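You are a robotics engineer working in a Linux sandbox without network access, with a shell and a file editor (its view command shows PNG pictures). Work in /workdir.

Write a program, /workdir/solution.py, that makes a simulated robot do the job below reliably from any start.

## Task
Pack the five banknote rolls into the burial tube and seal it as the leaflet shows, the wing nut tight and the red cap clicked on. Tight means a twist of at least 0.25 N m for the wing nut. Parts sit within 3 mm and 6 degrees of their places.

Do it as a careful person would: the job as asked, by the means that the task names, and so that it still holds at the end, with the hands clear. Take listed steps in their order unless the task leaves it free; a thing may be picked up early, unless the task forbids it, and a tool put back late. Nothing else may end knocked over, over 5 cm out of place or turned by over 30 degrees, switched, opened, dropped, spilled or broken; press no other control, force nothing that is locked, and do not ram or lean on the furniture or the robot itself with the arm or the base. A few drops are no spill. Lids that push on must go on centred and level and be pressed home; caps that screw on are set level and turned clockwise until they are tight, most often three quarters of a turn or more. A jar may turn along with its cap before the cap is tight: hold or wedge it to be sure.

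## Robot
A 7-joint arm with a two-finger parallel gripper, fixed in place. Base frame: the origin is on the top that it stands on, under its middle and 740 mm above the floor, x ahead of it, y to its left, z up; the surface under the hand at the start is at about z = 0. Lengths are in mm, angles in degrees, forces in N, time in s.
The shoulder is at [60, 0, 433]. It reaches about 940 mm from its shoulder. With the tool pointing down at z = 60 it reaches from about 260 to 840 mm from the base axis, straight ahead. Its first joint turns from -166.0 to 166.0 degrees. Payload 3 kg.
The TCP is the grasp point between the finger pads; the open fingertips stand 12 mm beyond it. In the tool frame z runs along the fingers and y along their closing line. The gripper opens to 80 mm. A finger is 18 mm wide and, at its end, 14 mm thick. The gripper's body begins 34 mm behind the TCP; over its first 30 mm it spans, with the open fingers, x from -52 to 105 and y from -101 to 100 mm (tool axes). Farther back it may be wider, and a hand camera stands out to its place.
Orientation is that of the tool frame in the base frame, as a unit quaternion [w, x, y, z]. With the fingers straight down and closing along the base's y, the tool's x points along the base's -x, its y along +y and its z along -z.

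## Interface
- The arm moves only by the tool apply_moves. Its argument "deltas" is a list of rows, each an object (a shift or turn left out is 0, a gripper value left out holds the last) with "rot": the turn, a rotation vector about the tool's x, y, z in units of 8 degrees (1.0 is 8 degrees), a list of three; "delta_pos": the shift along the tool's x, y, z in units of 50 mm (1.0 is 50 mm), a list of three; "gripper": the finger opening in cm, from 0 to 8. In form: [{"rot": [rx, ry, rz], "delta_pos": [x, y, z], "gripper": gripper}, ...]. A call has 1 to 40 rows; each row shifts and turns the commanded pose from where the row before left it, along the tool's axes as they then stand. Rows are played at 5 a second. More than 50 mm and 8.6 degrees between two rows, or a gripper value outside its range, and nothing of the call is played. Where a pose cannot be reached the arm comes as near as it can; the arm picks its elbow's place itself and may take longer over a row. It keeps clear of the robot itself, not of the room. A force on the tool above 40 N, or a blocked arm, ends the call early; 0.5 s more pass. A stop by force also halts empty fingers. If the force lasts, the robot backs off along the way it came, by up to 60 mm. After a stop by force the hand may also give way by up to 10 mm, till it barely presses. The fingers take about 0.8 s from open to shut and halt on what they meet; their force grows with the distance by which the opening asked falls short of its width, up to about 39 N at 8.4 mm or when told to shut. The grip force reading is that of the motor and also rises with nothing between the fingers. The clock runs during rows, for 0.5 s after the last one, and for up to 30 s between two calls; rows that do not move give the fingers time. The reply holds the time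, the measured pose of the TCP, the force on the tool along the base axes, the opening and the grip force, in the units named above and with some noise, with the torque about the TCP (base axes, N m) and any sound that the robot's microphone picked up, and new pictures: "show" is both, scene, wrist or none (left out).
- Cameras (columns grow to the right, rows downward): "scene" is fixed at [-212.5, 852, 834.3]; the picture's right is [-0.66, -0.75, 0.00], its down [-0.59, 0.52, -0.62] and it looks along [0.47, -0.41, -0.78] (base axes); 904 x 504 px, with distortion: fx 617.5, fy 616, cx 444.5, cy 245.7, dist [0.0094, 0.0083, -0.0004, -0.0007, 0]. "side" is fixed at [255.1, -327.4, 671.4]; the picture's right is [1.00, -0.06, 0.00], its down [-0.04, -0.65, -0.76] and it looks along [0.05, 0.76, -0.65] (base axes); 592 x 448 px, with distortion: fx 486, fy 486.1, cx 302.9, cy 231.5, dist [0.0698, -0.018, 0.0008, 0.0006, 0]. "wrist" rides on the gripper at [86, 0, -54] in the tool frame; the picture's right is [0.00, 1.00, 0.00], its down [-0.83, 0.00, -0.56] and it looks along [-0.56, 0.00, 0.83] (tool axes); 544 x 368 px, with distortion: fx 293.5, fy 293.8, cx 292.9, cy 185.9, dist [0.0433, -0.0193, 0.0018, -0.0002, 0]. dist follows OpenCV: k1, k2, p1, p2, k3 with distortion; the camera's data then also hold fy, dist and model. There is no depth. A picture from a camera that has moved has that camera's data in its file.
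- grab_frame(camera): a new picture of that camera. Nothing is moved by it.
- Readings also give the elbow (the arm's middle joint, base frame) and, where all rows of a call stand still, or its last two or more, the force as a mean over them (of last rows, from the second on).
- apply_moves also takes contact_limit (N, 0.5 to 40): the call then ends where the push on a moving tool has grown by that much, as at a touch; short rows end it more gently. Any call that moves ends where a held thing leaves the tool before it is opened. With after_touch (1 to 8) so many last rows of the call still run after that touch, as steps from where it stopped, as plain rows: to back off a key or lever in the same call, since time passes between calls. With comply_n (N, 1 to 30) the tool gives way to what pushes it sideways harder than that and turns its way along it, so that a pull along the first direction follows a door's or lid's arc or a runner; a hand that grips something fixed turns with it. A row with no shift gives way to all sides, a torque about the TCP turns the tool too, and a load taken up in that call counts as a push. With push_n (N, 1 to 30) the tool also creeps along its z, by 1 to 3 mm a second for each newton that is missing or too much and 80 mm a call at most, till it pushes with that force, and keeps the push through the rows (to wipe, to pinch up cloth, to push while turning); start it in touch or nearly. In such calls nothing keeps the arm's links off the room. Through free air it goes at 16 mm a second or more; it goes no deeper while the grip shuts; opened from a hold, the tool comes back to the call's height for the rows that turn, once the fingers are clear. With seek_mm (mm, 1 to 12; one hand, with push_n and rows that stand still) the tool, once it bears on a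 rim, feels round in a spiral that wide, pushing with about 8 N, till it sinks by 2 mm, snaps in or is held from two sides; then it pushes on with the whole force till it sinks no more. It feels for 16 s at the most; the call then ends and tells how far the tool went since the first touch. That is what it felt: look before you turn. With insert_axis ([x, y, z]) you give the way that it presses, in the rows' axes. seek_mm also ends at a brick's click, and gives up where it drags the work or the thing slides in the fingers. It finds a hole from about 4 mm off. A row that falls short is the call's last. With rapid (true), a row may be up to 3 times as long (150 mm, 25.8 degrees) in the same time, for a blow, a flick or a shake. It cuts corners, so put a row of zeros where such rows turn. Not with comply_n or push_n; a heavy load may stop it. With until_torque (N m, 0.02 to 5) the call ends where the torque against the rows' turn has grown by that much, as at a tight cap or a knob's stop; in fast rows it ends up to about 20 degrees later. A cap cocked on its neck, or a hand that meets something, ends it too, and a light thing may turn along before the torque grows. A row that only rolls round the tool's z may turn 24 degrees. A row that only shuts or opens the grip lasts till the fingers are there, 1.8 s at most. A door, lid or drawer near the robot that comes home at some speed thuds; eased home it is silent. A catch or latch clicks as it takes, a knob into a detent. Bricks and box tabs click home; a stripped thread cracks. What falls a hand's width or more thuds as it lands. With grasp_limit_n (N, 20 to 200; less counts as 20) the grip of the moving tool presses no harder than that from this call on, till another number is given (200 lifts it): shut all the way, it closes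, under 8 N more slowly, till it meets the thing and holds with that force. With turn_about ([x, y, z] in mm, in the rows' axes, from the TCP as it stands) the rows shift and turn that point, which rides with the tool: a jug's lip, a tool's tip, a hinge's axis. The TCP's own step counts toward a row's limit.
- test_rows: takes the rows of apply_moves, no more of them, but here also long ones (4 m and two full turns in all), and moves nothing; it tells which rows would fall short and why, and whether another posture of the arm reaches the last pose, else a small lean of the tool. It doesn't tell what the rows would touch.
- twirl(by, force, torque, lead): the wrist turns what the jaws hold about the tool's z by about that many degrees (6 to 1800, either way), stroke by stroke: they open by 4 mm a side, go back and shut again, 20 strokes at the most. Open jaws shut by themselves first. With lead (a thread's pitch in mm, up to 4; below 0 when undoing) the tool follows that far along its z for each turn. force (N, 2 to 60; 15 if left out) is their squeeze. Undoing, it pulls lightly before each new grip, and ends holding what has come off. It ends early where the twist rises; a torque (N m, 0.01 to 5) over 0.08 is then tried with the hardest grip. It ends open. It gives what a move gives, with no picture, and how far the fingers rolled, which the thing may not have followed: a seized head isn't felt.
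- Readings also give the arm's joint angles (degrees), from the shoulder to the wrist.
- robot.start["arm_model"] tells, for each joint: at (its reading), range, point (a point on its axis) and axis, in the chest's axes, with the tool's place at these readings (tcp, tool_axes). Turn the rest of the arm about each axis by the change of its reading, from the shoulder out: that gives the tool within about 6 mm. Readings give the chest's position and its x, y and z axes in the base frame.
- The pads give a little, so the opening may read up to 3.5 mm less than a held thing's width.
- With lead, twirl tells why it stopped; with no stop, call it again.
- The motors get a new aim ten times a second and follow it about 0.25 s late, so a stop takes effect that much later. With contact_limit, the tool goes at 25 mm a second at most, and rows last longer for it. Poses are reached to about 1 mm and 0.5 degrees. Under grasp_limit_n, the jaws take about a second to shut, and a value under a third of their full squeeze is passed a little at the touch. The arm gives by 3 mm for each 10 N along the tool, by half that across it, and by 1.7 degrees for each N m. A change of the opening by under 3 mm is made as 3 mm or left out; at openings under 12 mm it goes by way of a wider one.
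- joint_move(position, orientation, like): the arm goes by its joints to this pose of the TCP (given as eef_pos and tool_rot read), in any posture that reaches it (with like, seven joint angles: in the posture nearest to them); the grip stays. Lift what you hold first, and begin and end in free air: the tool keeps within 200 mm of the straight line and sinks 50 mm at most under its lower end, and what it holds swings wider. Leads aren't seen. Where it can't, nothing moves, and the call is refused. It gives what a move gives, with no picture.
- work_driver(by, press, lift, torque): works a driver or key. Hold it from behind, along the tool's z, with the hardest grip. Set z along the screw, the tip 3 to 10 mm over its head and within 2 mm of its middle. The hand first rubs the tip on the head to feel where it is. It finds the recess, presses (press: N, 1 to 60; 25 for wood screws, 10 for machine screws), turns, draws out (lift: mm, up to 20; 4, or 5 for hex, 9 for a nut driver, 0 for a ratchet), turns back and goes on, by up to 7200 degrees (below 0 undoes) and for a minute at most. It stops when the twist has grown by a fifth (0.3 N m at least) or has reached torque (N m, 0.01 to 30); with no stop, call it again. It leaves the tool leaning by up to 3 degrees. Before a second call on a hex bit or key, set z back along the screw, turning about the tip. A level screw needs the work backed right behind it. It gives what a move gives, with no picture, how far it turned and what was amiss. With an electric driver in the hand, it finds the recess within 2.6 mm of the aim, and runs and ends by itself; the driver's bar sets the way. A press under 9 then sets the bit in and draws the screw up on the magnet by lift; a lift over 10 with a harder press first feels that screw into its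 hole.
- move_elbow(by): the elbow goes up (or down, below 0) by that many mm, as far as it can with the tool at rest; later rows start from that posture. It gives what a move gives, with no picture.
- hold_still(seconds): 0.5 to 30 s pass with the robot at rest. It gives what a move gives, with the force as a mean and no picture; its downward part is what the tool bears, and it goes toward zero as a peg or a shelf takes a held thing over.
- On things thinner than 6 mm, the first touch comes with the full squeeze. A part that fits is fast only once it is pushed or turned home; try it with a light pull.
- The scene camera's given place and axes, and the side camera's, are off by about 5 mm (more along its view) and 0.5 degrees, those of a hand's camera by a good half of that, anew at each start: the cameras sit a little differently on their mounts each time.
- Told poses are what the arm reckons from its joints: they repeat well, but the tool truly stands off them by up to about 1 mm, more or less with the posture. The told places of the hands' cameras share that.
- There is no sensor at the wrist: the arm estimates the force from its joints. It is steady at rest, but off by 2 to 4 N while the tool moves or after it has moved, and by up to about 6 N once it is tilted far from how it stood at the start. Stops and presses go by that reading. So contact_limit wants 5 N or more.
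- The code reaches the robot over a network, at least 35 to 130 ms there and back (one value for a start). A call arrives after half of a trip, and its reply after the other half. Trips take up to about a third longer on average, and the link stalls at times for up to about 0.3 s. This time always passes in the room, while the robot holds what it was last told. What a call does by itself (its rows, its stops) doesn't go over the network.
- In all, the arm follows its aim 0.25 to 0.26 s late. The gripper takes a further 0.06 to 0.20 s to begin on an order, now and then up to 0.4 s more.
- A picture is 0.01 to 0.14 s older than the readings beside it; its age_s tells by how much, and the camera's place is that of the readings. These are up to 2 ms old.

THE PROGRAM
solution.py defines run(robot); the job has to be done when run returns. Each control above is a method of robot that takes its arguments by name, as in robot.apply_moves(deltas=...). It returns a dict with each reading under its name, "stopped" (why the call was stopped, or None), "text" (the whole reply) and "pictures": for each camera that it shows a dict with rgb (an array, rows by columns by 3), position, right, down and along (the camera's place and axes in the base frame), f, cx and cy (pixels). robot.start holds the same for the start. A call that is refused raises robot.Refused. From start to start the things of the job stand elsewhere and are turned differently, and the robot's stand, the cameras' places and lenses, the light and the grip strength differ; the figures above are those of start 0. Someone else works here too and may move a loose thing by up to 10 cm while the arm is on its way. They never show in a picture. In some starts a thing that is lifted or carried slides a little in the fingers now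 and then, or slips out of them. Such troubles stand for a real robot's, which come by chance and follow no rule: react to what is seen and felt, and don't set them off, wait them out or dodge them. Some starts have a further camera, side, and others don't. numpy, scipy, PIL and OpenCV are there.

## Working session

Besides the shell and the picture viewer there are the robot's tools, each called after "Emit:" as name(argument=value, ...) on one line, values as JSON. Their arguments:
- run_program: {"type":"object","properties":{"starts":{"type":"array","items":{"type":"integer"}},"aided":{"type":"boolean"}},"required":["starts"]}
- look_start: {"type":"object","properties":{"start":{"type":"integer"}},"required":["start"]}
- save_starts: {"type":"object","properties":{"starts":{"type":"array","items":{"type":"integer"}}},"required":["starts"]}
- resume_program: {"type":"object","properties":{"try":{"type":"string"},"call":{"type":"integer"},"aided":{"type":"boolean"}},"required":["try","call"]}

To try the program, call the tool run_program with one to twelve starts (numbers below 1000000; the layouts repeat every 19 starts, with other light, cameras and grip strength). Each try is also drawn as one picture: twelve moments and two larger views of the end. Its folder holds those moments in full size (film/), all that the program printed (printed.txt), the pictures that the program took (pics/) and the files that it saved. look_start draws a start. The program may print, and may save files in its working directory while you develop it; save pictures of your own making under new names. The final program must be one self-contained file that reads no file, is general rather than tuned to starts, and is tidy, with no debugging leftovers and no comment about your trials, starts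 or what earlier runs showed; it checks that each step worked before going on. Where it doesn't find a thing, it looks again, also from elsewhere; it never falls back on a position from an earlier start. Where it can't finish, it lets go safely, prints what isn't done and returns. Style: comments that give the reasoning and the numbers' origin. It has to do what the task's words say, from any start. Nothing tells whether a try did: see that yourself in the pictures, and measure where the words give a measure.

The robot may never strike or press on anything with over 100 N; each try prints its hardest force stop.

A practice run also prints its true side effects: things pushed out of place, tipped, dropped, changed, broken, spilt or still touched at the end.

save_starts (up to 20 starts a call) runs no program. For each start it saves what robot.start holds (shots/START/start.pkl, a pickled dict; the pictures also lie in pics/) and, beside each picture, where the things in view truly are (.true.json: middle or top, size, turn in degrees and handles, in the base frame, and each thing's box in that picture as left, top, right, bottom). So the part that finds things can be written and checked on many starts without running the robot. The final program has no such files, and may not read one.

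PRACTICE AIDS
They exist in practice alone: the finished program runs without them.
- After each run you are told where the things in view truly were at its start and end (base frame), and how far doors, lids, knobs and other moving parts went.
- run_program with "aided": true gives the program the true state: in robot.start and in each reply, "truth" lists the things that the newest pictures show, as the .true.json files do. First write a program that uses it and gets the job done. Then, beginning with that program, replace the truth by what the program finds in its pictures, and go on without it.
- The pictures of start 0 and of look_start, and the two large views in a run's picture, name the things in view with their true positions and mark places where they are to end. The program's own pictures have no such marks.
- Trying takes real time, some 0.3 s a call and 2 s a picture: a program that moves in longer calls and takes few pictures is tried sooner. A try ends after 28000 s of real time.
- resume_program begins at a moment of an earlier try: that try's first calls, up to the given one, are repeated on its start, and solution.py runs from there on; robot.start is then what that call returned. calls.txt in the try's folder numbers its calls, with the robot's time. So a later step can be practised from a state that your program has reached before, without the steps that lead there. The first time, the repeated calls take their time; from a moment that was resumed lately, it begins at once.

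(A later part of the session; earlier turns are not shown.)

View /workdir/w/m.png

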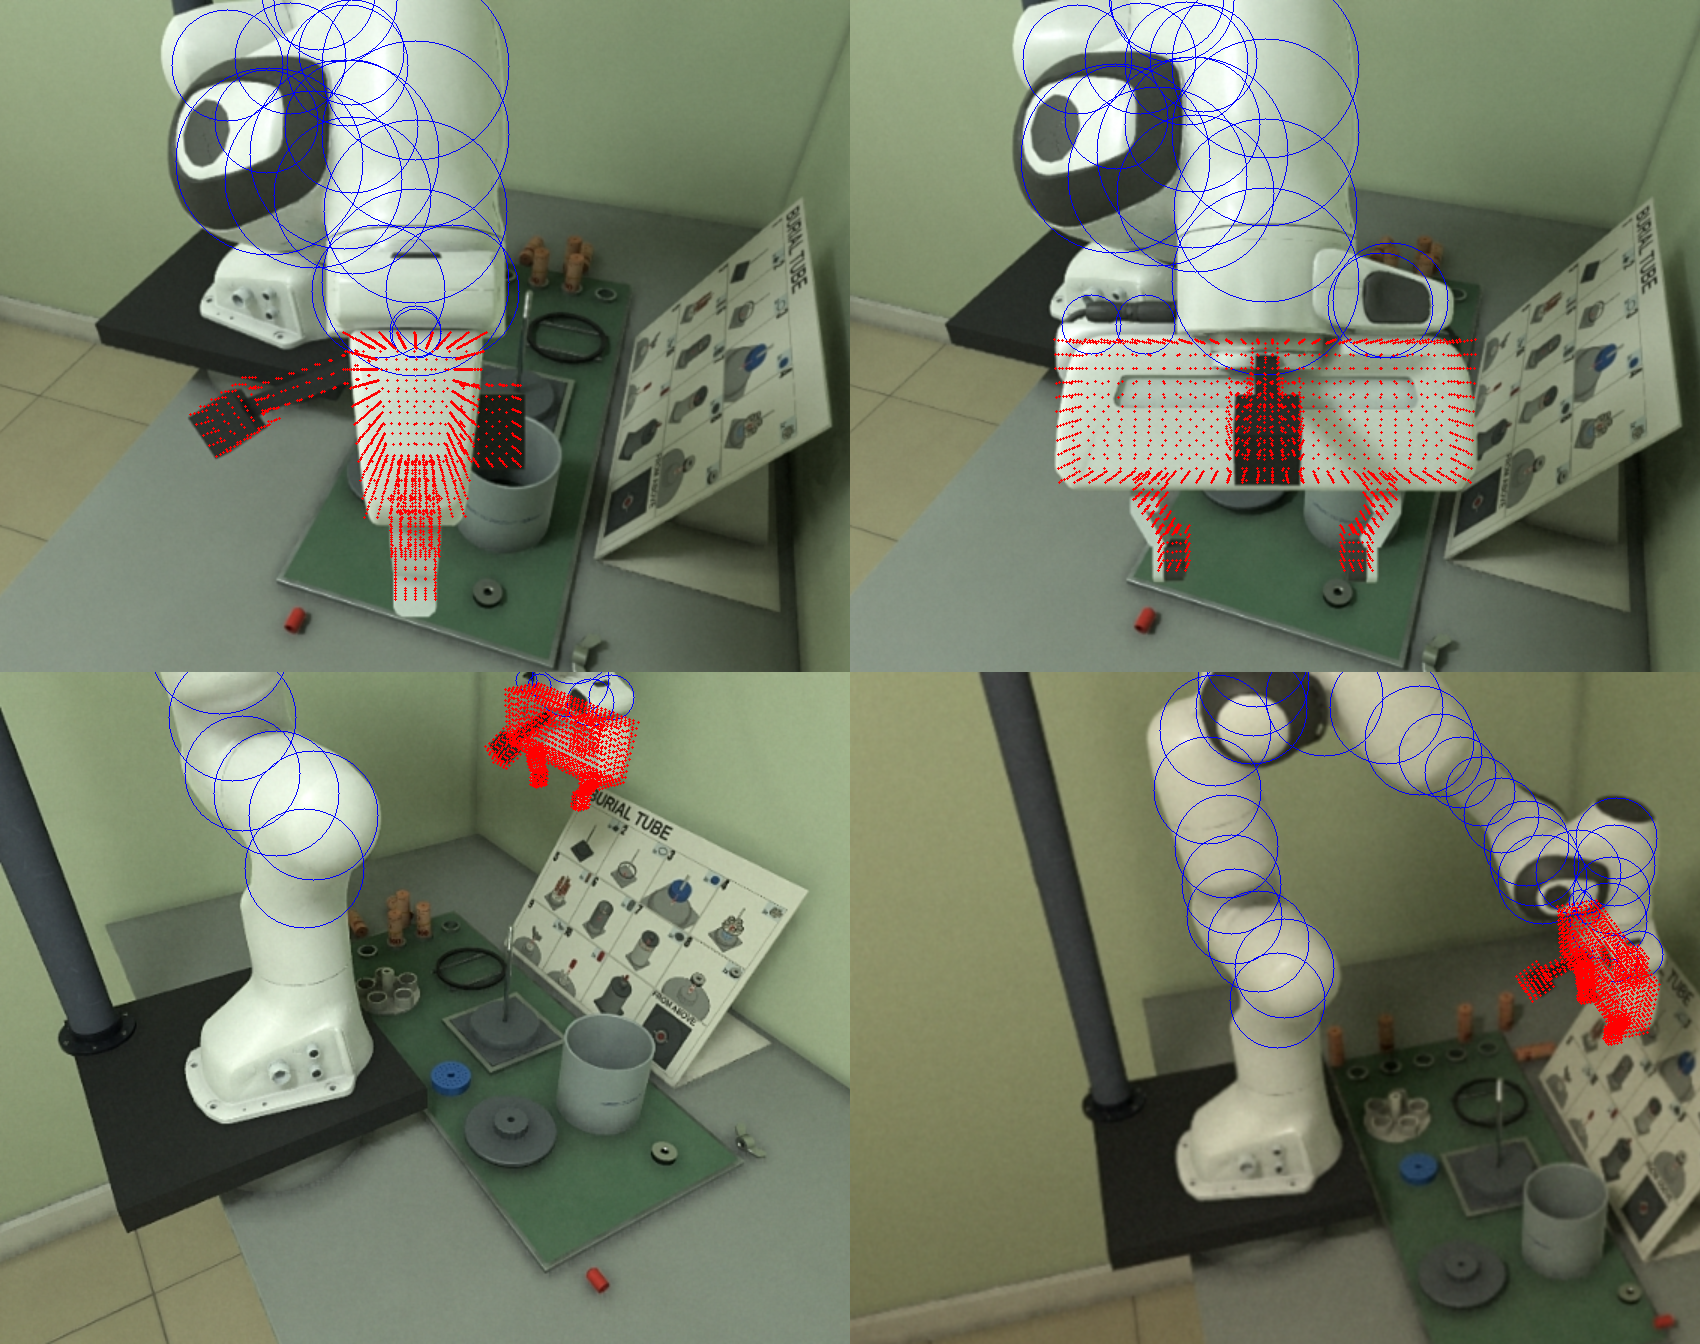

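```bash
cd /workdir; ls; ls src w; wc -l src/*; cat src/a_geo.py
```

```text
pics
runs
shots
solution.py
src
start0
w
src:
a_geo.py
b_parts.py
c_arm.py

w:
base.py
cam.py
e1.py
e2.py
e3.py
e4.py
kin.py
l0.png
l1.png
l2.png
l3.png
lib.py
m.png
m2.png
meas.py
mos.py
sc0.png
sc12.png
sc16.png
sc4.png
sc8.png
tr.py
  254 src/a_geo.py
   57 src/b_parts.py
  292 src/c_arm.py
  603 total
"""Pack five banknote rolls into the burial tube and seal it, in the leaflet's order:
seal ring, drying puck, roll carrier, rolls, pipe, lid, washer, wing nut, red cap.

Every part is a small solid model. The models are fitted to the edges in the hand camera's
pictures, and the same models keep the hand and the arm clear of things. Sizes of parts and of
the hand were measured in close pictures. Units: mm, degrees, N; poses are 4 x 4 matrices.
"""
import itertools
from functools import cached_property, lru_cache

import cv2
import numpy as np
from scipy.sparse.csgraph import shortest_path
from scipy.spatial import ConvexHull
from scipy.spatial.transform import Rotation

X, Y, Z = np.eye(3)
inv, norm = np.linalg.inv, np.linalg.norm


class Trouble(Exception):
    """A step did not work as planned; it may be tried again after a new look."""


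# ---------------------------------------------------------------------------------------------
# Poses

def pose(rotation=np.eye(3), place=(0, 0, 0)):
    T = np.eye(4)
    T[:3, :3], T[:3, 3] = rotation, place
    return T


def shift(vector):
    return pose(place=vector)


def turn(vector):
    """The pose of a rotation vector in degrees."""
    return pose(Rotation.from_rotvec(vector, degrees=True).as_matrix())


def spin(axis, angle):
    """Rotation matrices about a coordinate axis (0, 1 or 2), for any array of angles."""
    c, s = np.cos(np.radians(angle)), np.sin(np.radians(angle))
    i, j = (axis + 1) % 3, (axis + 2) % 3
    R = np.zeros(np.shape(angle) + (3, 3))
    R[..., axis, axis], R[..., i, i], R[..., j, j], R[..., j, i], R[..., i, j] = 1, c, c, s, -s
    return R


def put(T, points):
    """Points carried by a pose, or by each of an array of poses."""
    points = np.asarray(points, float)
    if T.ndim == 2:
        return points @ T[:3, :3].T + T[:3, 3]
    return points @ np.swapaxes(T[..., :3, :3], -1, -2) + T[..., None, :3, 3]


def unit(v):
    return v / (norm(v, axis=-1, keepdims=True) + 1e-9)


def wrap(angle, period=360):
    return (angle + period / 2) % period - period / 2


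def heading_of(v):
    return np.degrees(np.arctan2(v[1], v[0]))


def tilt_of(T):
    return np.degrees(np.arccos(np.clip(T[2, 2], -1, 1)))


def twist(A, B):
    """The rotation vector from pose A to pose B, in A's axes."""
    return Rotation.from_matrix(A[:3, :3].T @ B[:3, :3]).as_rotvec(degrees=True)


def swing(a, b):
    """The shortest turn that takes direction a to direction b."""
    axis = np.cross(a, b)
    return turn(unit(axis) * np.degrees(np.arctan2(norm(axis), np.dot(a, b))))


def about(point, T):
    """The motion T made about a point instead of the origin."""
    return shift(point) @ T @ shift(-np.asarray(point))


def raised(T, height):
    return shift(Z * height) @ T


def between(A, B, stride, sweep):
    """Poses after A up to B, no more than stride mm and sweep degrees apart."""
    way, bend = B[:3, 3] - A[:3, 3], twist(A, B)
    count = max(1, int(np.ceil(max(norm(way) / stride, norm(bend) / sweep) - 1e-6)))
    return [shift(way * k / count) @ A @ turn(bend * k / count) for k in range(1, count + 1)]


def stance(heading, lean=0.0):
    """A tool pose with the fingers down. The hand camera looks toward the heading; with lean
    above 0 the hand leans that way, which lifts the camera's side."""
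    return pose(spin(2, heading) @ spin(1, lean) @ np.diag([-1.0, 1.0, -1.0]))


# ---------------------------------------------------------------------------------------------
# Solids

def line_points(a, b, pitch):
    """Points along a line, short of its ends, with their tangents."""
    a, b = np.asarray(a, float), np.asarray(b, float)
    count = max(1, int(norm(b - a) / pitch))
    return a + np.outer((np.arange(count) + 0.5) / count, b - a), np.tile(unit(b - a), (count, 1))


class Tube:
    """A rod, ring or cone along z: radius below (and on top), from z0 to z1, with a bore."""

    def __init__(self, radius, z0, z1, bore=0.0, top=None, at=(0.0, 0.0)):
        self.radius, self.z0, self.z1, self.bore, self.at = radius, z0, z1, bore, np.array(at)
        self.slope = 0.0 if top is None else (top - radius) / (z1 - z0)

    def radius_at(self, z):
        return self.radius + self.slope * (z - self.z0)

    def distance(self, P):
        rho, z = np.hypot(P[..., 0] - self.at[0], P[..., 1] - self.at[1]), P[..., 2]
        side = rho - (self.radius_at(np.clip(z, self.z0, self.z1)) if self.slope else self.radius)
        if self.bore:
            side = np.maximum(side, self.bore - rho)
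        end = np.maximum(self.z0 - z, z - self.z1)
        return np.where((side > 0) & (end > 0), np.hypot(side, end), np.maximum(side, end))

    def creases(self, pitch):
        for z in (self.z0, self.z1):
            for r in filter(None, (self.radius_at(z), self.bore)):
                a = np.linspace(0, 2 * np.pi, max(12, int(2 * np.pi * r / pitch)), endpoint=False)
                out = np.c_[np.cos(a), np.sin(a), 0 * a]
                yield np.r_[self.at, z] + r * out, np.cross(Z, out)

    def limbs(self, eye, pitch):
        """The two lines where the round side turns away from the eye."""
        off = eye[:2] - self.at
        cosine = self.radius_at(eye[2]) / (norm(off) + 1e-9)
        if abs(cosine) < 1:
            for a in np.arctan2(off[1], off[0]) + np.arccos(cosine) * np.array([1, -1]):
                out = np.array([np.cos(a), np.sin(a)])
                ends = [np.r_[self.at + out * self.radius_at(z), z] for z in (self.z0, self.z1)]
                yield line_points(*ends, pitch)


class Block:
    """The convex solid round some corners. Its distance errs on the near side."""

    def __init__(self, corners):
        self.corners = np.array(corners, float)
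        self.planes = np.unique(ConvexHull(self.corners).equations.round(4) + 0.0, axis=0)

    def distance(self, P):
        flat = self.planes[:, :3] @ P.reshape(-1, 3).T + self.planes[:, 3:]
        return flat.max(0).reshape(P.shape[:-1])

    def creases(self, pitch):
        on = np.abs(self.corners @ self.planes[:, :3].T + self.planes[:, 3]) < 0.1
        for i, j in itertools.combinations(range(len(on)), 2):
            if (on[i] & on[j]).sum() >= 2:
                yield line_points(self.corners[i], self.corners[j], pitch)

    def limbs(self, eye, pitch):
        return ()


def box(xs, ys, zs):
    return Block(list(itertools.product(xs, ys, zs)))


def prism(outline, ys):
    """An outline of (x, z) points drawn out along y."""
    return Block([(x, y, z) for x, z in outline for y in ys])


def rectangle(half_x, half_y, z, x=0.0, y=0.0):
    corners = [(x + i * half_x, y + j * half_y, z) for i, j in ((1, 1), (-1, 1), (-1, -1), (1, -1))]
    return list(zip(corners, corners[1:] + corners[:1]))


def joined(pieces):
    return tuple(np.concatenate(column) for column in zip(*pieces))


class Shape:
    """Solids that move as one. pitch is the spacing of their edge points, tint their colour's
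    name; lines, if given, are the only edges that pictures are searched for."""

    def __init__(self, solids, pitch=50.0, tint=None, lines=None):
        self.solids, self.pitch, self.tint = solids, pitch, tint
        self.skin, tangents = joined(piece for s in solids for piece in s.creases(pitch))
        self.drawn = lines is not None
        self.edges = (joined(line_points(a, b, pitch) for a, b in lines) if self.drawn
                      else (self.skin, tangents))
        self.low, self.high = self.skin.min(0), self.skin.max(0)
        self.middle = (self.low + self.high) / 2
        self.radius = norm(self.skin - self.middle, axis=1).max()

    def distance(self, P):
        return np.min([s.distance(P) for s in self.solids], axis=0)

    def outline(self, eye):
        """The edge points and tangents that an eye (in the shape's frame) can see."""
        if self.drawn:
            return self.edges
        P, T = joined([self.edges] + [p for s in self.solids for p in s.limbs(eye, self.pitch)])
        ray = unit(eye - P)
        steps = np.geomspace(2.0, 2 * self.radius, 18)[:, None]
        hidden = (self.distance(P[:, None] + ray[:, None] * steps) < -0.12).any(1)
        keep = ~hidden & (norm(np.cross(ray, T), axis=1) > 0.3)
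        return P[keep], T[keep]


class Thing:
    """A shape at a pose in the base frame."""

    def __init__(self, shape, T):
        self.shape, self.T = shape, T

    @property
    def middle(self):
        return put(self.T, self.shape.middle)


FAR = 40.0      # gaps wider than this are of no interest


def gap(points, things, radii=0.0):
    """For each set of points (the last axis but one), the least distance to any of the things."""
    least = np.full(points.shape[:-1], FAR) + radii
    flat, out = points.reshape(-1, 3), least.reshape(-1)
    slack = FAR + np.max(radii)
    low, high = flat.min(0) - slack, flat.max(0) + slack
    for thing in things:
        shape, middle = thing.shape, thing.middle
        if norm(middle - np.clip(middle, low, high)) > shape.radius:
            continue
        local = thing.T[:3, :3].T @ flat.T - (thing.T[:3, 3] @ thing.T[:3, :3])[:, None]
        near = np.flatnonzero(((local > shape.low[:, None] - slack)
                               & (local < shape.high[:, None] + slack)).all(0))
        if len(near):
            out[near] = np.minimum(out[near], shape.distance(local[:, near].T))
    return (least - radii).min(-1)
```

```bash
cd /workdir; cat src/b_parts.py; cat src/c_arm.py
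```

```text
# ---------------------------------------------------------------------------------------------
# The kit. A part's origin is the middle of its underside, with z up as in the leaflet.

BORE = 4.3                                  # all that goes on the 8 mm rod has this hole
CUPS = [put(turn(Z * 72 * k), X * 35.1) for k in range(5)]
CUP_FLOOR, CUP_RIM = 4.0, 21.5
WING = [(9.0, 1.3), (22.8, 8.2), (24.7, 18.0), (20.3, 21.3), (8.0, 11.5)]

SHAPES = {
    "ring": Shape([Tube(58, 0, 6, bore=52.1)], 6, "plain"),
    "puck": Shape([Tube(27, 0, 14, bore=4.5)], 3, "blue"),
    "carrier": Shape([Tube(50.5, 0, CUP_FLOOR, bore=BORE), Tube(8, CUP_FLOOR, 48, bore=BORE)]
                     + [Tube(15.15, CUP_FLOOR, CUP_RIM, bore=12.65, at=c[:2]) for c in CUPS],
                     5, "plain"),
    "roll": Shape([Tube(11.9, 0, 65, bore=1.55)], 2.5, "orange"),
    "pipe": Shape([Tube(55.2, 0, 110, bore=52.1)], 6, "plain"),
    "lid": Shape([Tube(51.5, 0, 10, bore=BORE), Tube(57.8, 10, 16, bore=BORE),
                  Tube(20.5, 16, 31.5, bore=BORE)], 4, "plain"),
    "washer": Shape([Tube(15, 0, 6, bore=BORE), Tube(15, 6, 9, bore=4.5)], 2, "small"),
    "nut": Shape([Tube(9.5, 0, 13, bore=4.2, top=8.2), prism(WING, (-1.8, 1.8)),
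                  prism([(-x, z) for x, z in WING], (-1.8, 1.8))], 1.8, "small"),
    "cap": Shape([Tube(7.4, 0, 20.5, bore=4), Tube(7.4, 20.5, 23, top=4)], 1.5, "red"),
}

# The foot: a square plate, the spigot that ring and pipe go round, and the rod.
PLATE, SPIGOT, ROD_TIP = 8.0, 24.0, 186.0
FOOT = Shape([box((-60, 60), (-60, 60), (0, PLATE)), Tube(51.5, PLATE, SPIGOT, top=49.3),
              Tube(4, SPIGOT, ROD_TIP)], 5)

# Where each part's underside ends, above the foot's: the heights of the parts under it.
SEATS = {"ring": PLATE, "puck": SPIGOT, "carrier": SPIGOT + 14, "pipe": PLATE + 6, "lid": 114.0,
         "washer": 146.0, "nut": 155.0, "cap": 171.0}

# The board's frame: the origin is on the table under its middle, x points to the leaflet, y along
# the board. Fixed on it are the foot's frame, two rails for the ring and five roll holders.
BOARD_TOP, BOARD_HALF = 8.0, np.array([150.0, 350.0])
FOOT_PLACE = np.array([30.0, 0.0, BOARD_TOP])
RAILS = [box((12, 128), (y - 3, y + 3), (BOARD_TOP, 14)) for y in (130, 190)]
HOLDERS = [Tube(17, BOARD_TOP, 16, bore=12.8, at=(x, 295)) for x in range(-110, 111, 55)]
BOARD = Shape([box((-150, 150), (-350, 350), (0, BOARD_TOP))], 10,
              lines=rectangle(144, 344, BOARD_TOP) + rectangle(68.6, 68.6, 16, 30)
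              + rectangle(60.8, 60.8, 16, 30))
FRAME = Shape([box((-38.6, 98.6), (-68.6, 68.6), (BOARD_TOP, 16))], 4,
              lines=rectangle(68.6, 68.6, 16, 30) + rectangle(60.8, 60.8, 16, 30))
FITTINGS = Shape(RAILS + HOLDERS, 6)

# The leaflet leans back at 60 degrees on a prop; the origin is under its lower edge.
CARD = [(0, -210, 5), (0, 210, 5), (148, 210, 266), (148, -210, 266)]
LEAFLET = Shape([prism([(-3, 0), (195, 0), (153, 266), (148, 266)], (-210, 210))], 10,
                lines=list(zip(CARD, CARD[1:] + CARD[:1])))
LEAFLET_PLACE = np.array([169.5, 0.0, 0.0])

# The table, and the two walls of the corner it stands in (the board's frame).
TABLE = Shape([box((-1500, 1500), (-1500, 1500), (-300, 0))], 500)
WALLS = Shape([box((365, 900), (-1500, 1500), (0, 1500)), box((-1500, 900), (620, 1200), (0, 1500))], 500)


# ---------------------------------------------------------------------------------------------
# The robot's body. Lengths and ranges are those of robot.start["arm_model"] with all joints at 0;
# the joints turn about z and y by turns.

SHOULDER = np.array([60.0, 0.0, 433.0])
LINKS = np.array([[0, 0, 0], [0, 0, 0], [0, 0, 316], [82.5, 0, 0], [-82.5, 0, 384], [0, 0, 0],
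                  [-88, 0, 207]], float)
RANGES = np.array([[-164, 164], [-99, 99], [-164, 164], [6, 174], [-164, 164], [-33, 179],
                   [-209, 119]], float)

# The stand: plate, column and camera mast. Then the arm's own foot.
STAND = Thing(Shape([box((-210, 153), (-130, 215), (66, 101)), Tube(95, 0, 70),
                     Tube(38, 100, 1500, at=(-160, 170))]), np.eye(4))
TRUNK = Thing(Shape([Tube(76, 100, 250, at=(60, 0)), box((-100, 60), (-95, 95), (100, 235)),
                     Tube(66, 250, 400, at=(60, 0))]), np.eye(4))

# Balls that cover the links: (joint, x, y, z, radius) in the frame behind that joint.
BALLS = np.array([
    (0, 0, -68, 0, 60), (0, 0, 0, 0, 62), (0, 0, 68, 0, 60), (0, 0, -35, -65, 60),
    (1, 0, 35, 65, 60), (1, 0, 0, 135, 60), (2, 0, 0, -110, 60), (2, 25, 20, -55, 60),
    (3, 0, 58, 0, 56), (3, 0, 0, 0, 58), (3, 0, -58, 0, 56), (3, -50, -25, 50, 60),
    (4, 0, 0, -275, 60), (4, 0, 10, -220, 60), (4, 0, 48, -175, 48), (4, 0, 75, -130, 42),
    (4, 0, 85, -90, 42), (4, 0, 85, -48, 46), (4, 0, 80, 0, 53), (4, 0, 35, 0, 55),
    (5, 0, -8, 0, 53), (5, -45, 0, 0, 52), (5, -88, 0, -40, 49), (5, -88, 0, -5, 49),
    (5, -88, 0, 35, 48), (6, 0, 0, -135, 49), (6, 16, -62, -124, 29), (6, -16, -62, -124, 29),
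    (6, 0, 62, -113, 16), (6, 0, 90, -113, 16),
    (6, 0, -72, -68, 42), (6, 0, 0, -68, 42), (6, 0, 72, -68, 42), (6, 92, 0, -66, 24),
    (6, -38, 0, -62, 26), (6, 0, 45, -10, 24), (6, 0, -45, -10, 24)], float)
UPPER_ARM, FOREARM, WRIST, HAND = slice(0, 8), slice(8, 17), slice(17, 30), slice(30, None)


def lattice(block, pitch):
    """Points all over a block of eight corners that are listed as by box()."""
    c = block.corners.reshape(2, 2, 2, 3)
    counts = [int(np.ceil(norm(np.diff(c, axis=k), axis=-1).max() / pitch)) + 1 for k in range(3)]
    weights = [np.c_[np.linspace(1, 0, n), np.linspace(0, 1, n)] for n in counts]
    outer = np.ones(counts, bool)
    outer[1:-1, 1:-1, 1:-1] = False
    return np.einsum("ia,jb,kc,abcd->ijkd", *weights, c)[outer]


def fingers(opening):
    """Tip, slanting shank and root of both fingers, in the tool frame."""
    pieces = [((-9, 9), [(0, 12), (0, -7), (14, 12), (14, -7)]),
              ((-10.5, 10.5), [(6, -7), (17, -24), (14.5, -7), (26, -24)]),
              ((-10.5, 10.5), [(12, -24), (12, -34), (26, -24), (26, -34)])]
    return [Block([(x, side * (opening / 2 + out), z) for x in xs for out, z in outline])
            for side in (1, -1) for xs, outline in pieces]


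# The palm, the box on its back, the camera and its stalk.
HAND_BODY = np.concatenate([lattice(block, 7.5) for block in (
    Block([(s * x, y, z) for s in (-1, 1) for y in (-101, 101) for x, z in ((19, -34), (27, -104))]),
    box((-52, -24), (-16, 16), (-82, -42)),
    prism([(73, -64), (99, -47), (86, -86), (112, -68)], (-14, 14)),
    prism([(24, -102), (24, -87), (84, -81), (78, -68)], (-6, 6)))])


@lru_cache(maxsize=None)
def finger_points(opening):
    return np.concatenate([lattice(block, 5.0) for block in fingers(opening)])


def hand_points(opening):
    return np.concatenate([HAND_BODY, finger_points(round(opening * 2) / 2)])


def frames(q):
    """The poses behind the seven joints, the last being the tool's; q may hold many postures."""
    q = np.asarray(q, float)
    out = np.zeros(q.shape + (4, 4))
    place, R = SHOULDER, np.eye(3)
    for i in range(7):
        place, R = place + R @ LINKS[i], R @ spin(1 if i % 2 else 2, q[..., i])
        out[..., i, :3, :3], out[..., i, :3, 3], out[..., i, 3, 3] = R, place, 1
    return out


def headroom(q):
    """Degrees left to each joint. The elbow's lower end is the straight arm, at 27 degrees."""
    low = np.maximum(RANGES[:, 0], [-999, -999, -999, 27, -999, -999, -999])
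    return np.minimum(q - low, RANGES[:, 1] - q)


def postures(T):
    """All postures that reach a tool pose, found in closed form for each angle of the last joint:
    that fixes the wrist's middle, whose distance gives the elbow, and so on inward."""
    q7 = np.arange(*RANGES[6], 1.5)
    F6 = T[:3, :3] @ spin(2, -q7)
    wrist = T[:3, 3] - F6 @ LINKS[6] - SHOULDER
    upper, lower = LINKS[2] + LINKS[3], LINKS[4]
    cosine = ((wrist ** 2).sum(1) - upper @ upper - lower @ lower) / (2 * norm(upper) * norm(lower))
    found = []
    with np.errstate(invalid="ignore"):
        q4 = np.degrees(np.arccos(cosine) + np.arccos(unit(upper) @ unit(lower)))
        in4, in6 = spin(1, -q4) @ upper + lower, np.einsum("nji,nj->ni", F6, wrist)
        roll = np.degrees(np.arcsin(-in6[:, 1] / in4[:, 0]))
        for q5 in (roll, wrap(180 - roll)):
            q6 = np.arctan2(in4[:, 0] * np.cos(np.radians(q5)), in4[:, 2]) - np.arctan2(in6[:, 0], in6[:, 2])
            q6 = wrap(np.degrees(q6) - RANGES[5].mean()) + RANGES[5].mean()
            F3 = F6 @ spin(1, -q6) @ spin(2, -q5) @ spin(1, -q4)
            for s in (1, -1):
                shoulder = np.degrees([np.arctan2(s * F3[:, 1, 2], s * F3[:, 0, 2]), s * np.arccos(F3[:, 2, 2]),
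                                       np.arctan2(s * F3[:, 2, 1], -s * F3[:, 2, 0])])
                found.append(np.c_[shoulder.T, q4, q5, q6, q7])
        found = np.concatenate(found)
        return found[(headroom(found) > 3).all(1)]


def follow(q, path):
    """The postures that rows along a path lead to: the arm takes the least joint motion."""
    trail = [q]
    scale = np.array([0.003] * 3 + [1.0] * 3)      # brings mm and radians to a like size
    for T in path:
        for _ in range(2):
            F = frames(q)
            axes = np.where((np.arange(7) % 2)[:, None], F[..., :3, 1], F[..., :3, 2])
            tool = F[:, 6]
            J = np.concatenate([np.cross(axes, tool[:, None, :3, 3] - F[..., :3, 3]), axes], -1) * scale
            error = np.c_[T[:3, 3] - tool[:, :3, 3], np.cross(tool[:, :3, :3], T[:3, :3], axis=-2).sum(-1) / 2]
            weights = np.linalg.solve(np.swapaxes(J, 1, 2) @ J + 1e-5 * np.eye(6), (error * scale)[..., None])
            q = q + np.degrees(J @ weights)[..., 0]
        trail.append(q)
    return np.stack(trail, 1)


def arm_gap(q, things):
    """The least gap of the arm's links to the things and to the robot itself."""
    F = frames(q)[..., BALLS[:, 0].astype(int), :, :]
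    P, r = np.einsum("...ij,...j->...i", F[..., :3, :3], BALLS[:, 1:4]) + F[..., :3, 3], BALLS[:, 4]
    links, outer = slice(4, HAND.start), slice(WRIST.start, None)
    least = np.minimum(gap(P[..., links, :], things, r[links]), gap(P[..., outer, :], [TRUNK], r[outer]))
    for a, b in ((UPPER_ARM, outer), (FOREARM, HAND)):
        apart = norm(P[..., a, None, :] - P[..., None, b, :], axis=-1) - r[a, None] - r[b]
        least = np.minimum(least, apart.min((-1, -2)))
    return least


def strain(q):
    """How awkward a posture is: joints near their ends, the elbow or wrist swung out."""
    return (0.25 * (np.clip(16 - headroom(q), 0, None) ** 2).sum(-1)
            + 0.25 * np.abs(q[..., 2]) + 0.15 * np.abs(q[..., 4]))


def journey(a, b):
    """The effort of a joint move, in degrees; the last joint alone does little harm."""
    return norm((b - a) * [1, 1, 1, 1, 0.8, 0.8, 0.5], axis=-1)


ARM_MARGIN = 10.0       # the balls are generous, so the true gap is wider


def best_posture(path, things, near):
    """The cost and the postures along a path of tool poses, or None where the arm can't make it.
    The path begins at its tightest pose; rows retrace it the same way in both directions."""
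    q = postures(path[0])
    if not len(q):
        return None
    q = q[np.argsort(strain(q) + 0.2 * journey(near, q))]
    _, first = np.unique((q / 14).round(), axis=0, return_index=True)
    steps = [T for A, B in zip(path, path[1:]) for T in between(A, B, 20, 10)]
    trails = follow(q[np.sort(first)[:40]], steps)
    arrives = norm(frames(trails[:, -1])[:, 6, :3, 3] - path[-1][:3, 3], axis=1) < 1
    trails = trails[arrives & (headroom(trails).min((1, 2)) > 3)]
    if not len(trails):
        return None
    clear = arm_gap(trails, things).min(1)
    cost = strain(trails).max(1) + 0.2 * journey(near, trails[:, -1]) + 2 * np.clip(25 - clear, 0, None)
    cost[clear < ARM_MARGIN] = np.inf
    best = cost.argmin()
    return (cost[best], trails[best]) if np.isfinite(cost[best]) else None


def route(start, goal, things, points):
    """Postures to pass so that joint moves from start to goal keep the arm and the points (the
    hand and its load, in the tool frame) clear: the shortest way through a cloud of postures,
    whose legs are checked only when they are wanted."""
    def room(q):
        tool = put(frames(q)[..., 6, :, :], points)
        return np.minimum(gap(tool, things + [TRUNK]), arm_gap(q, things) + 12)

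    ends = np.array([start, goal])
    margin = min(22.0, room(ends).min() - 2)

    def free(a, b):
        return room(np.linspace(a, b, int(np.abs(b - a).max() / 3) + 2)).min() >= margin

    if free(start, goal):
        return [goal]
    lifted = [follow(q[None], between(T, raised(T, 240), 30, 10))[0, 2::2]
              for q in np.linspace(start, goal, 5) for T in [frames(q)[6]]]
    random = np.random.default_rng(0)
    nodes = np.concatenate([ends] + lifted)
    for spread in (10, 20, 35):
        extra = nodes[random.integers(len(nodes), size=30)] + random.normal(0, spread, (30, 7))
        nodes = np.concatenate([nodes, extra])
        nodes = np.concatenate([ends, nodes[2:][(headroom(nodes[2:]).min(1) > 4) & (room(nodes[2:]) > margin)]])
        lengths, good = journey(nodes[:, None], nodes) + 20, set()      # each stop costs time too
        for _ in range(40):
            before = shortest_path(lengths, indices=0, return_predecessors=True)[1]
            if before[1] < 0:
                break
            way = [1]
            while way[0]:
                way.insert(0, before[way[0]])
            for i, j in zip(way, way[1:]):
                if (i, j) not in good and not free(nodes[i], nodes[j]):
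                    lengths[i, j] = lengths[j, i] = 0
                    break
                good.add((i, j))
            else:
                return list(nodes[way[1:]])
    raise Trouble("no clear way for the arm")


def straight_legs(a, b):
    """A joint move in legs that joint_move takes as they are: it allows 200 mm of bulge and
    50 mm of sag."""
    P = frames(np.linspace(a, b, 15))[:, 6, :3, 3]
    bulge = norm(P - np.linspace(P[0], P[-1], 15), axis=1).max()
    if bulge < 150 and P[:, 2].min() > min(P[0, 2], P[-1, 2]) - 30:
        return [b]
    return straight_legs(a, (a + b) / 2) + straight_legs((a + b) / 2, b)


class Arm:
    """The robot's controls in the base frame. Rows count from the commanded pose, kept in aim."""

    def __init__(self, robot):
        self.robot = robot
        self.note(robot.start)
        self.aim = self.tool

    def note(self, reply):
        w, x, y, z = reply["tool_rot"]
        self.reply, self.width = reply, reply["width"]
        self.tool = pose(Rotation.from_quat([x, y, z, w]).as_matrix(), reply["eef_pos"])
        self.q, self.force = np.array(reply["joint angles"]), np.array(reply["force"])
        return reply

    def astray(self):
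        """Poses are reached to 1 mm and 0.5 degrees; more means a load or a lost aim."""
        return norm(self.tool[:3, 3] - self.aim[:3, 3]) > 1.6 or norm(twist(self.tool, self.aim)) > 0.9

    def move(self, *targets, speed=200.0, sweep=8.0, opening=None, rest=0, loaded=False, **options):
        """Straight lines through the targets at speed mm/s; a target may be a pair (pose, speed).
        Returns why the call was stopped, or None. Unless loaded, a lost aim is taken anew."""
        if not loaded and self.astray():
            self.aim = self.tool
        path = [self.aim]
        for target in targets:
            T, pace = target if isinstance(target, tuple) else (target, speed)
            path += between(path[-1], T, pace / 5, sweep)
        rows = [{"rot": (twist(A, B) / 8).tolist(), "delta_pos": (put(inv(A), B[:3, 3]) / 50).tolist()}
                for A, B in zip(path, path[1:])] + [{} for _ in range(rest)]
        if opening is not None:
            rows[0]["gripper"] = float(np.clip(opening, 0, 80)) / 10
        show = options.pop("show", None)
        for first in range(0, len(rows), 40):
            extra = {"show": show} if show and first + 40 >= len(rows) else {}
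            reply = self.note(self.robot.apply_moves(deltas=rows[first:first + 40], **options, **extra))
            if reply["stopped"]:
                self.aim = self.tool
                return reply["stopped"]
        self.aim = path[-1]
        return None

    def glide(self, *targets, **options):
        """A move through free air, which has to arrive."""
        stopped = self.move(*targets, **options)
        if stopped or norm(self.tool[:3, 3] - self.aim[:3, 3]) > 5:
            raise Trouble(f"the hand did not arrive ({stopped})")

    def grip(self, opening, **options):
        self.move(opening=opening, rest=1, loaded=True, **options)

    def travel(self, goal, things, points):
        """Go to a posture by the joints, round the things."""
        for stop in route(self.q, goal, things, points):
            for q in straight_legs(self.q, stop):
                T = frames(q)[6]
                x, y, z, w = Rotation.from_matrix(T[:3, :3]).as_quat().tolist()
                try:
                    reply = self.robot.joint_move(position=T[:3, 3].tolist(), orientation=[w, x, y, z], like=q.tolist())
                except self.robot.Refused as refusal:
                    raise Trouble(f"the arm refused a move ({refusal})") from None
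                self.note(reply)
                self.aim = self.tool if reply["stopped"] else T
                if reply["stopped"]:
                    raise Trouble(f"the arm was stopped on its way ({reply['stopped']})")
```

```bash
cd /workdir; cat w/lib.py w/tr.py w/cam.py w/meas.py w/mos.py
```

```text
import glob,sys,os,json,pickle,time
sys.path.insert(0,'/workdir/w')
for _f in sorted(glob.glob('/workdir/src/[a-y]_*.py')): exec(compile(open(_f).read(),_f,'exec'))
np.set_printoptions(precision=2,suppress=True,linewidth=200)
from mos import mos
import json,pickle,sys,numpy as np
def truth(s):
    T=[]
    for c in ('scene','side','wrist'):
        try: L=json.load(open(f'/workdir/shots/{s}/pics/000_{c}.true.json'))['things']
        except FileNotFoundError: continue
        for t in L:
            if not any(u['name']==t['name'] and u['centre']==t['centre'] for u in T): T.append(t)
    return T
def start(s): return pickle.load(open(f'/workdir/shots/{s}/start.pkl','rb'))
if __name__=='__main__':
  for s in range(19):
    T=truth(s); d=start(s)
    print('==',s,d['eef_pos'],d['tool_rot'],d['chest position'],[ (c,np.round(p['position']).tolist()) for c,p in d['pictures'].items() if c!='wrist'])
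    print('; '.join(f"{t['name'].split()[-1]}{[int(x) for x in t['centre']]} y{int(t['yaw'])}"+(f" t{t['tilt']}" if t['tilt'] else '') for t in sorted(T,key=lambda t:t['name'].split()[-1])))
import numpy as np, cv2, json
class Cam:
    def __init__(s,d,rgb=None):
        s.pos=np.array(d['position'],float); R=np.array([d['right'],d['down'],d['along']],float).T
        u,_,v=np.linalg.svd(R); s.R=u@v
        s.K=np.array([[d['f'],0,d['cx']],[0,d.get('fy',d['f']),d['cy']],[0,0,1]]); s.dist=np.array(d.get('dist',[0]*5),float); s.rgb=d.get('rgb',rgb)
    def proj(s,P):
        P=np.asarray(P,float); c=(P-s.pos)@s.R; x=c[...,0]/c[...,2]; y=c[...,1]/c[...,2]
        k1,k2,p1,p2,k3=s.dist; r=x*x+y*y; g=1+r*(k1+r*(k2+r*k3))
        return np.stack([s.K[0,0]*(x*g+2*p1*x*y+p2*(r+2*x*x))+s.K[0,2], s.K[1,1]*(y*g+p1*(r+2*y*y)+2*p2*x*y)+s.K[1,2]],-1)
    def ray(s,uv):
        uv=np.asarray(uv,float); n=cv2.undistortPoints(uv.reshape(-1,1,2),s.K,s.dist).reshape(-1,2)
        return (np.c_[n,np.ones(len(n))]@s.R.T).reshape(uv.shape[:-1]+(3,))
    def onz(s,uv,z):
        d=s.ray(uv); return s.pos+d*((z-s.pos[2])/d[...,2])[...,None]
def load(f):
    return Cam(json.load(open(f[:-4]+'.json')),cv2.imread(f)[:,:,::-1].copy())
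def tri(obs):
    A=np.zeros((3,3));b=np.zeros(3)
    for c,uv in obs:
        d=c.ray(uv); d/=np.linalg.norm(d); M=np.eye(3)-np.outer(d,d); A+=M; b+=M@c.pos
    return np.linalg.solve(A,b)
def rect(c,z,x0,x1,y0,y1,s=2.):
    X,Y=np.meshgrid(np.arange(x0,x1,1/s),np.arange(y1,y0,-1/s))
    uv=c.proj(np.dstack([X,Y,X*0+z])).astype(np.float32)
    return cv2.remap(c.rgb,uv[...,0],uv[...,1],cv2.INTER_CUBIC)
import sys,glob; sys.path.insert(0,'/workdir/w')
from cam import *
from mos import mos
from scipy.spatial.transform import Rotation as Rot
from scipy.ndimage import map_coordinates
np.set_printoptions(precision=2,suppress=True,linewidth=200)
import copy
def L(run,n,corr=None):
    c=load(glob.glob(f'/workdir/runs/{run:03d}_*/pics/{n:03d}_wrist.png')[0]); c.name=f'{run}/{n}'
    c.f=cv2.GaussianBlur(c.rgb.astype(np.float32),(0,0),.7)
    return c if corr is None else fix(c,corr)
def fix(c,x):
    d=copy.copy(c); d.pos=c.pos+c.R@x[:3]; d.R=c.R@Rot.from_rotvec(np.radians(x[3:6])).as_matrix(); return d
def circ(c,r,n=72,a0=0,a1=360):
    a=np.radians(np.linspace(a0,a1,n,endpoint=False)); return np.c_[c[0]+r*np.cos(a),c[1]+r*np.sin(a),0*a+c[2]],np.c_[-np.sin(a),np.cos(a),0*a]
def seg(a,b,n=20):
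    a,b=np.array(a,float),np.array(b,float); t=np.linspace(.08,.92,n)[:,None]; return a+(b-a)*t,np.tile((b-a)/np.linalg.norm(b-a),(n,1))
def cat(l): return np.vstack([x[0] for x in l]),np.vstack([x[1] for x in l])
def rectangle(c,a,b,z,yaw=0,n=20):
    R=Rot.from_euler('z',yaw,degrees=True).as_matrix()
    q=[np.array([c[0],c[1],0])+R@[sx*a,sy*b,z] for sx,sy in((1,1),(-1,1),(-1,-1),(1,-1))]
    return cat([seg(q[i],q[(i+1)%4],n) for i in range(4)])
def find(c,P,T,rng):
    uv=c.proj(P); t=c.proj(P+T*.1)-uv; t/=np.linalg.norm(t,axis=1)[:,None]+1e-9; n=np.c_[-t[:,1],t[:,0]]
    s=np.arange(-rng-1,rng+1.01,.5); pr=0
    for k in(-1.5,0,1.5):
        g=(uv[:,None]+n[:,None]*s[None,:,None]+k*t[:,None]).astype(np.float32); pr=pr+cv2.remap(c.f,g[...,0],g[...,1],cv2.INTER_CUBIC)/3
    G=np.linalg.norm(pr[:,2:]-pr[:,:-2],axis=2); s=s[1:-1]
    pk=(G[:,1:-1]>=G[:,2:])&(G[:,1:-1]>=G[:,:-2])
    j=(G[:,1:-1]*pk*np.exp(-.5*(s[1:-1]/rng*1.3)**2)).argmax(1)+1; i=np.arange(len(j))
    a,b,d=G[i,j-1],G[i,j],G[i,j+1]; o=s[j]+.25*(a-d)/np.minimum(a-2*b+d,-1e-6)
    ok=(b>4)&(uv[:,0]>5)&(uv[:,0]<538)&(uv[:,1]>5)&(uv[:,1]<362)&pk[i,j-1]&(((P-c.pos)@c.R[:,2])>20)
    return uv+n*o[:,None],n,ok
def fit(fn,x,rngs=(5,4,3,2,2,1.5,1.5),draw=None,prior=None,sc=3):
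    x=np.array(x,float); x0=x.copy()
    for r in rngs:
        ob=[find(c,P,T,r) for c,P,T in fn(x)]
        def res(x): return np.concatenate([(((c.proj(P)-u)*n).sum(1))[ok] for (c,P,T),(u,n,ok) in zip(fn(x),ob)])
        for it in range(4):
            e=res(x); J=np.array([(res(x+d*.01)-e)/.01 for d in np.eye(len(x))]).T
            w=1/(1+(e/(r/4))**2); Pm=np.diag(np.ones(len(x))*1e-3 if prior is None else np.array(prior,float)**-2.)
            H=J.T@(J*w[:,None])+Pm; x-=np.linalg.solve(H,J.T@(w*e)+Pm@(x-x0))
    print('x',x,'med',np.median(np.abs(e)).round(2),len(e),'\n sd',np.sqrt(np.diag(np.linalg.inv(H)))*.3)
    if draw: show(fn(x),draw,sc)
    return x
def show(L,out,size=3,cols=4):
    ims=[]
    for c,P,T in L:
        uv=c.proj(P); k=(uv[:,0]>0)&(uv[:,0]<544)&(uv[:,1]>0)&(uv[:,1]<368)
        if k.sum()<3: continue
        uv=uv[k]; m=(uv.min(0)+uv.max(0))/2; h=(uv.max(0)-uv.min(0)).max()/2+10; s=220/h
        M=np.array([[s,0,220-s*m[0]],[0,s,220-s*m[1]]]); im=cv2.warpAffine(c.rgb[:,:,::-1].copy(),M,(440,440),flags=cv2.INTER_CUBIC)
        for u in (uv-m)*s+220: cv2.circle(im,(int(u[0]*16),int(u[1]*16)),14,(0,0,255),-1,cv2.LINE_AA,4)
        cv2.putText(im,c.name,(3,14),0,.5,(0,255,255),1); ims.append(im)
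    mos(ims,out,cols)
import cv2,sys,glob,numpy as np
def mos(files,out,cols=3,sc=1.0,crop=None,gain=True):
    ims=[]
    for f in files:
        im=cv2.imread(f) if isinstance(f,str) else f
        if crop: im=im[crop[1]:crop[3],crop[0]:crop[2]]
        im=cv2.resize(im,None,fx=sc,fy=sc,interpolation=cv2.INTER_CUBIC)
        if gain: im=(255*(im/255.)**.7).astype(np.uint8)
        if isinstance(f,str): cv2.putText(im,f.split('/')[-1][:-4],(3,14),0,.5,(0,255,255),1)
        ims.append(im)
    h=max(i.shape[0] for i in ims); w=max(i.shape[1] for i in ims)
    rows=(len(ims)+cols-1)//cols
    M=np.zeros((rows*h,cols*w,3),np.uint8)
    for k,i in enumerate(ims): M[k//cols*h:k//cols*h+i.shape[0],k%cols*w:k%cols*w+i.shape[1]]=i
    cv2.imwrite(out,M)
if __name__=='__main__':
    import argparse
    p=argparse.ArgumentParser(); p.add_argument('f',nargs='+'); p.add_argument('-c',type=int,default=3); p.add_argument('-s',type=float,default=1); p.add_argument('-o',default='/workdir/w/m.png'); p.add_argument('-r',type=int,nargs=4)
    a=p.parse_args(); mos(a.f,a.o,a.c,a.s,a.r)
```

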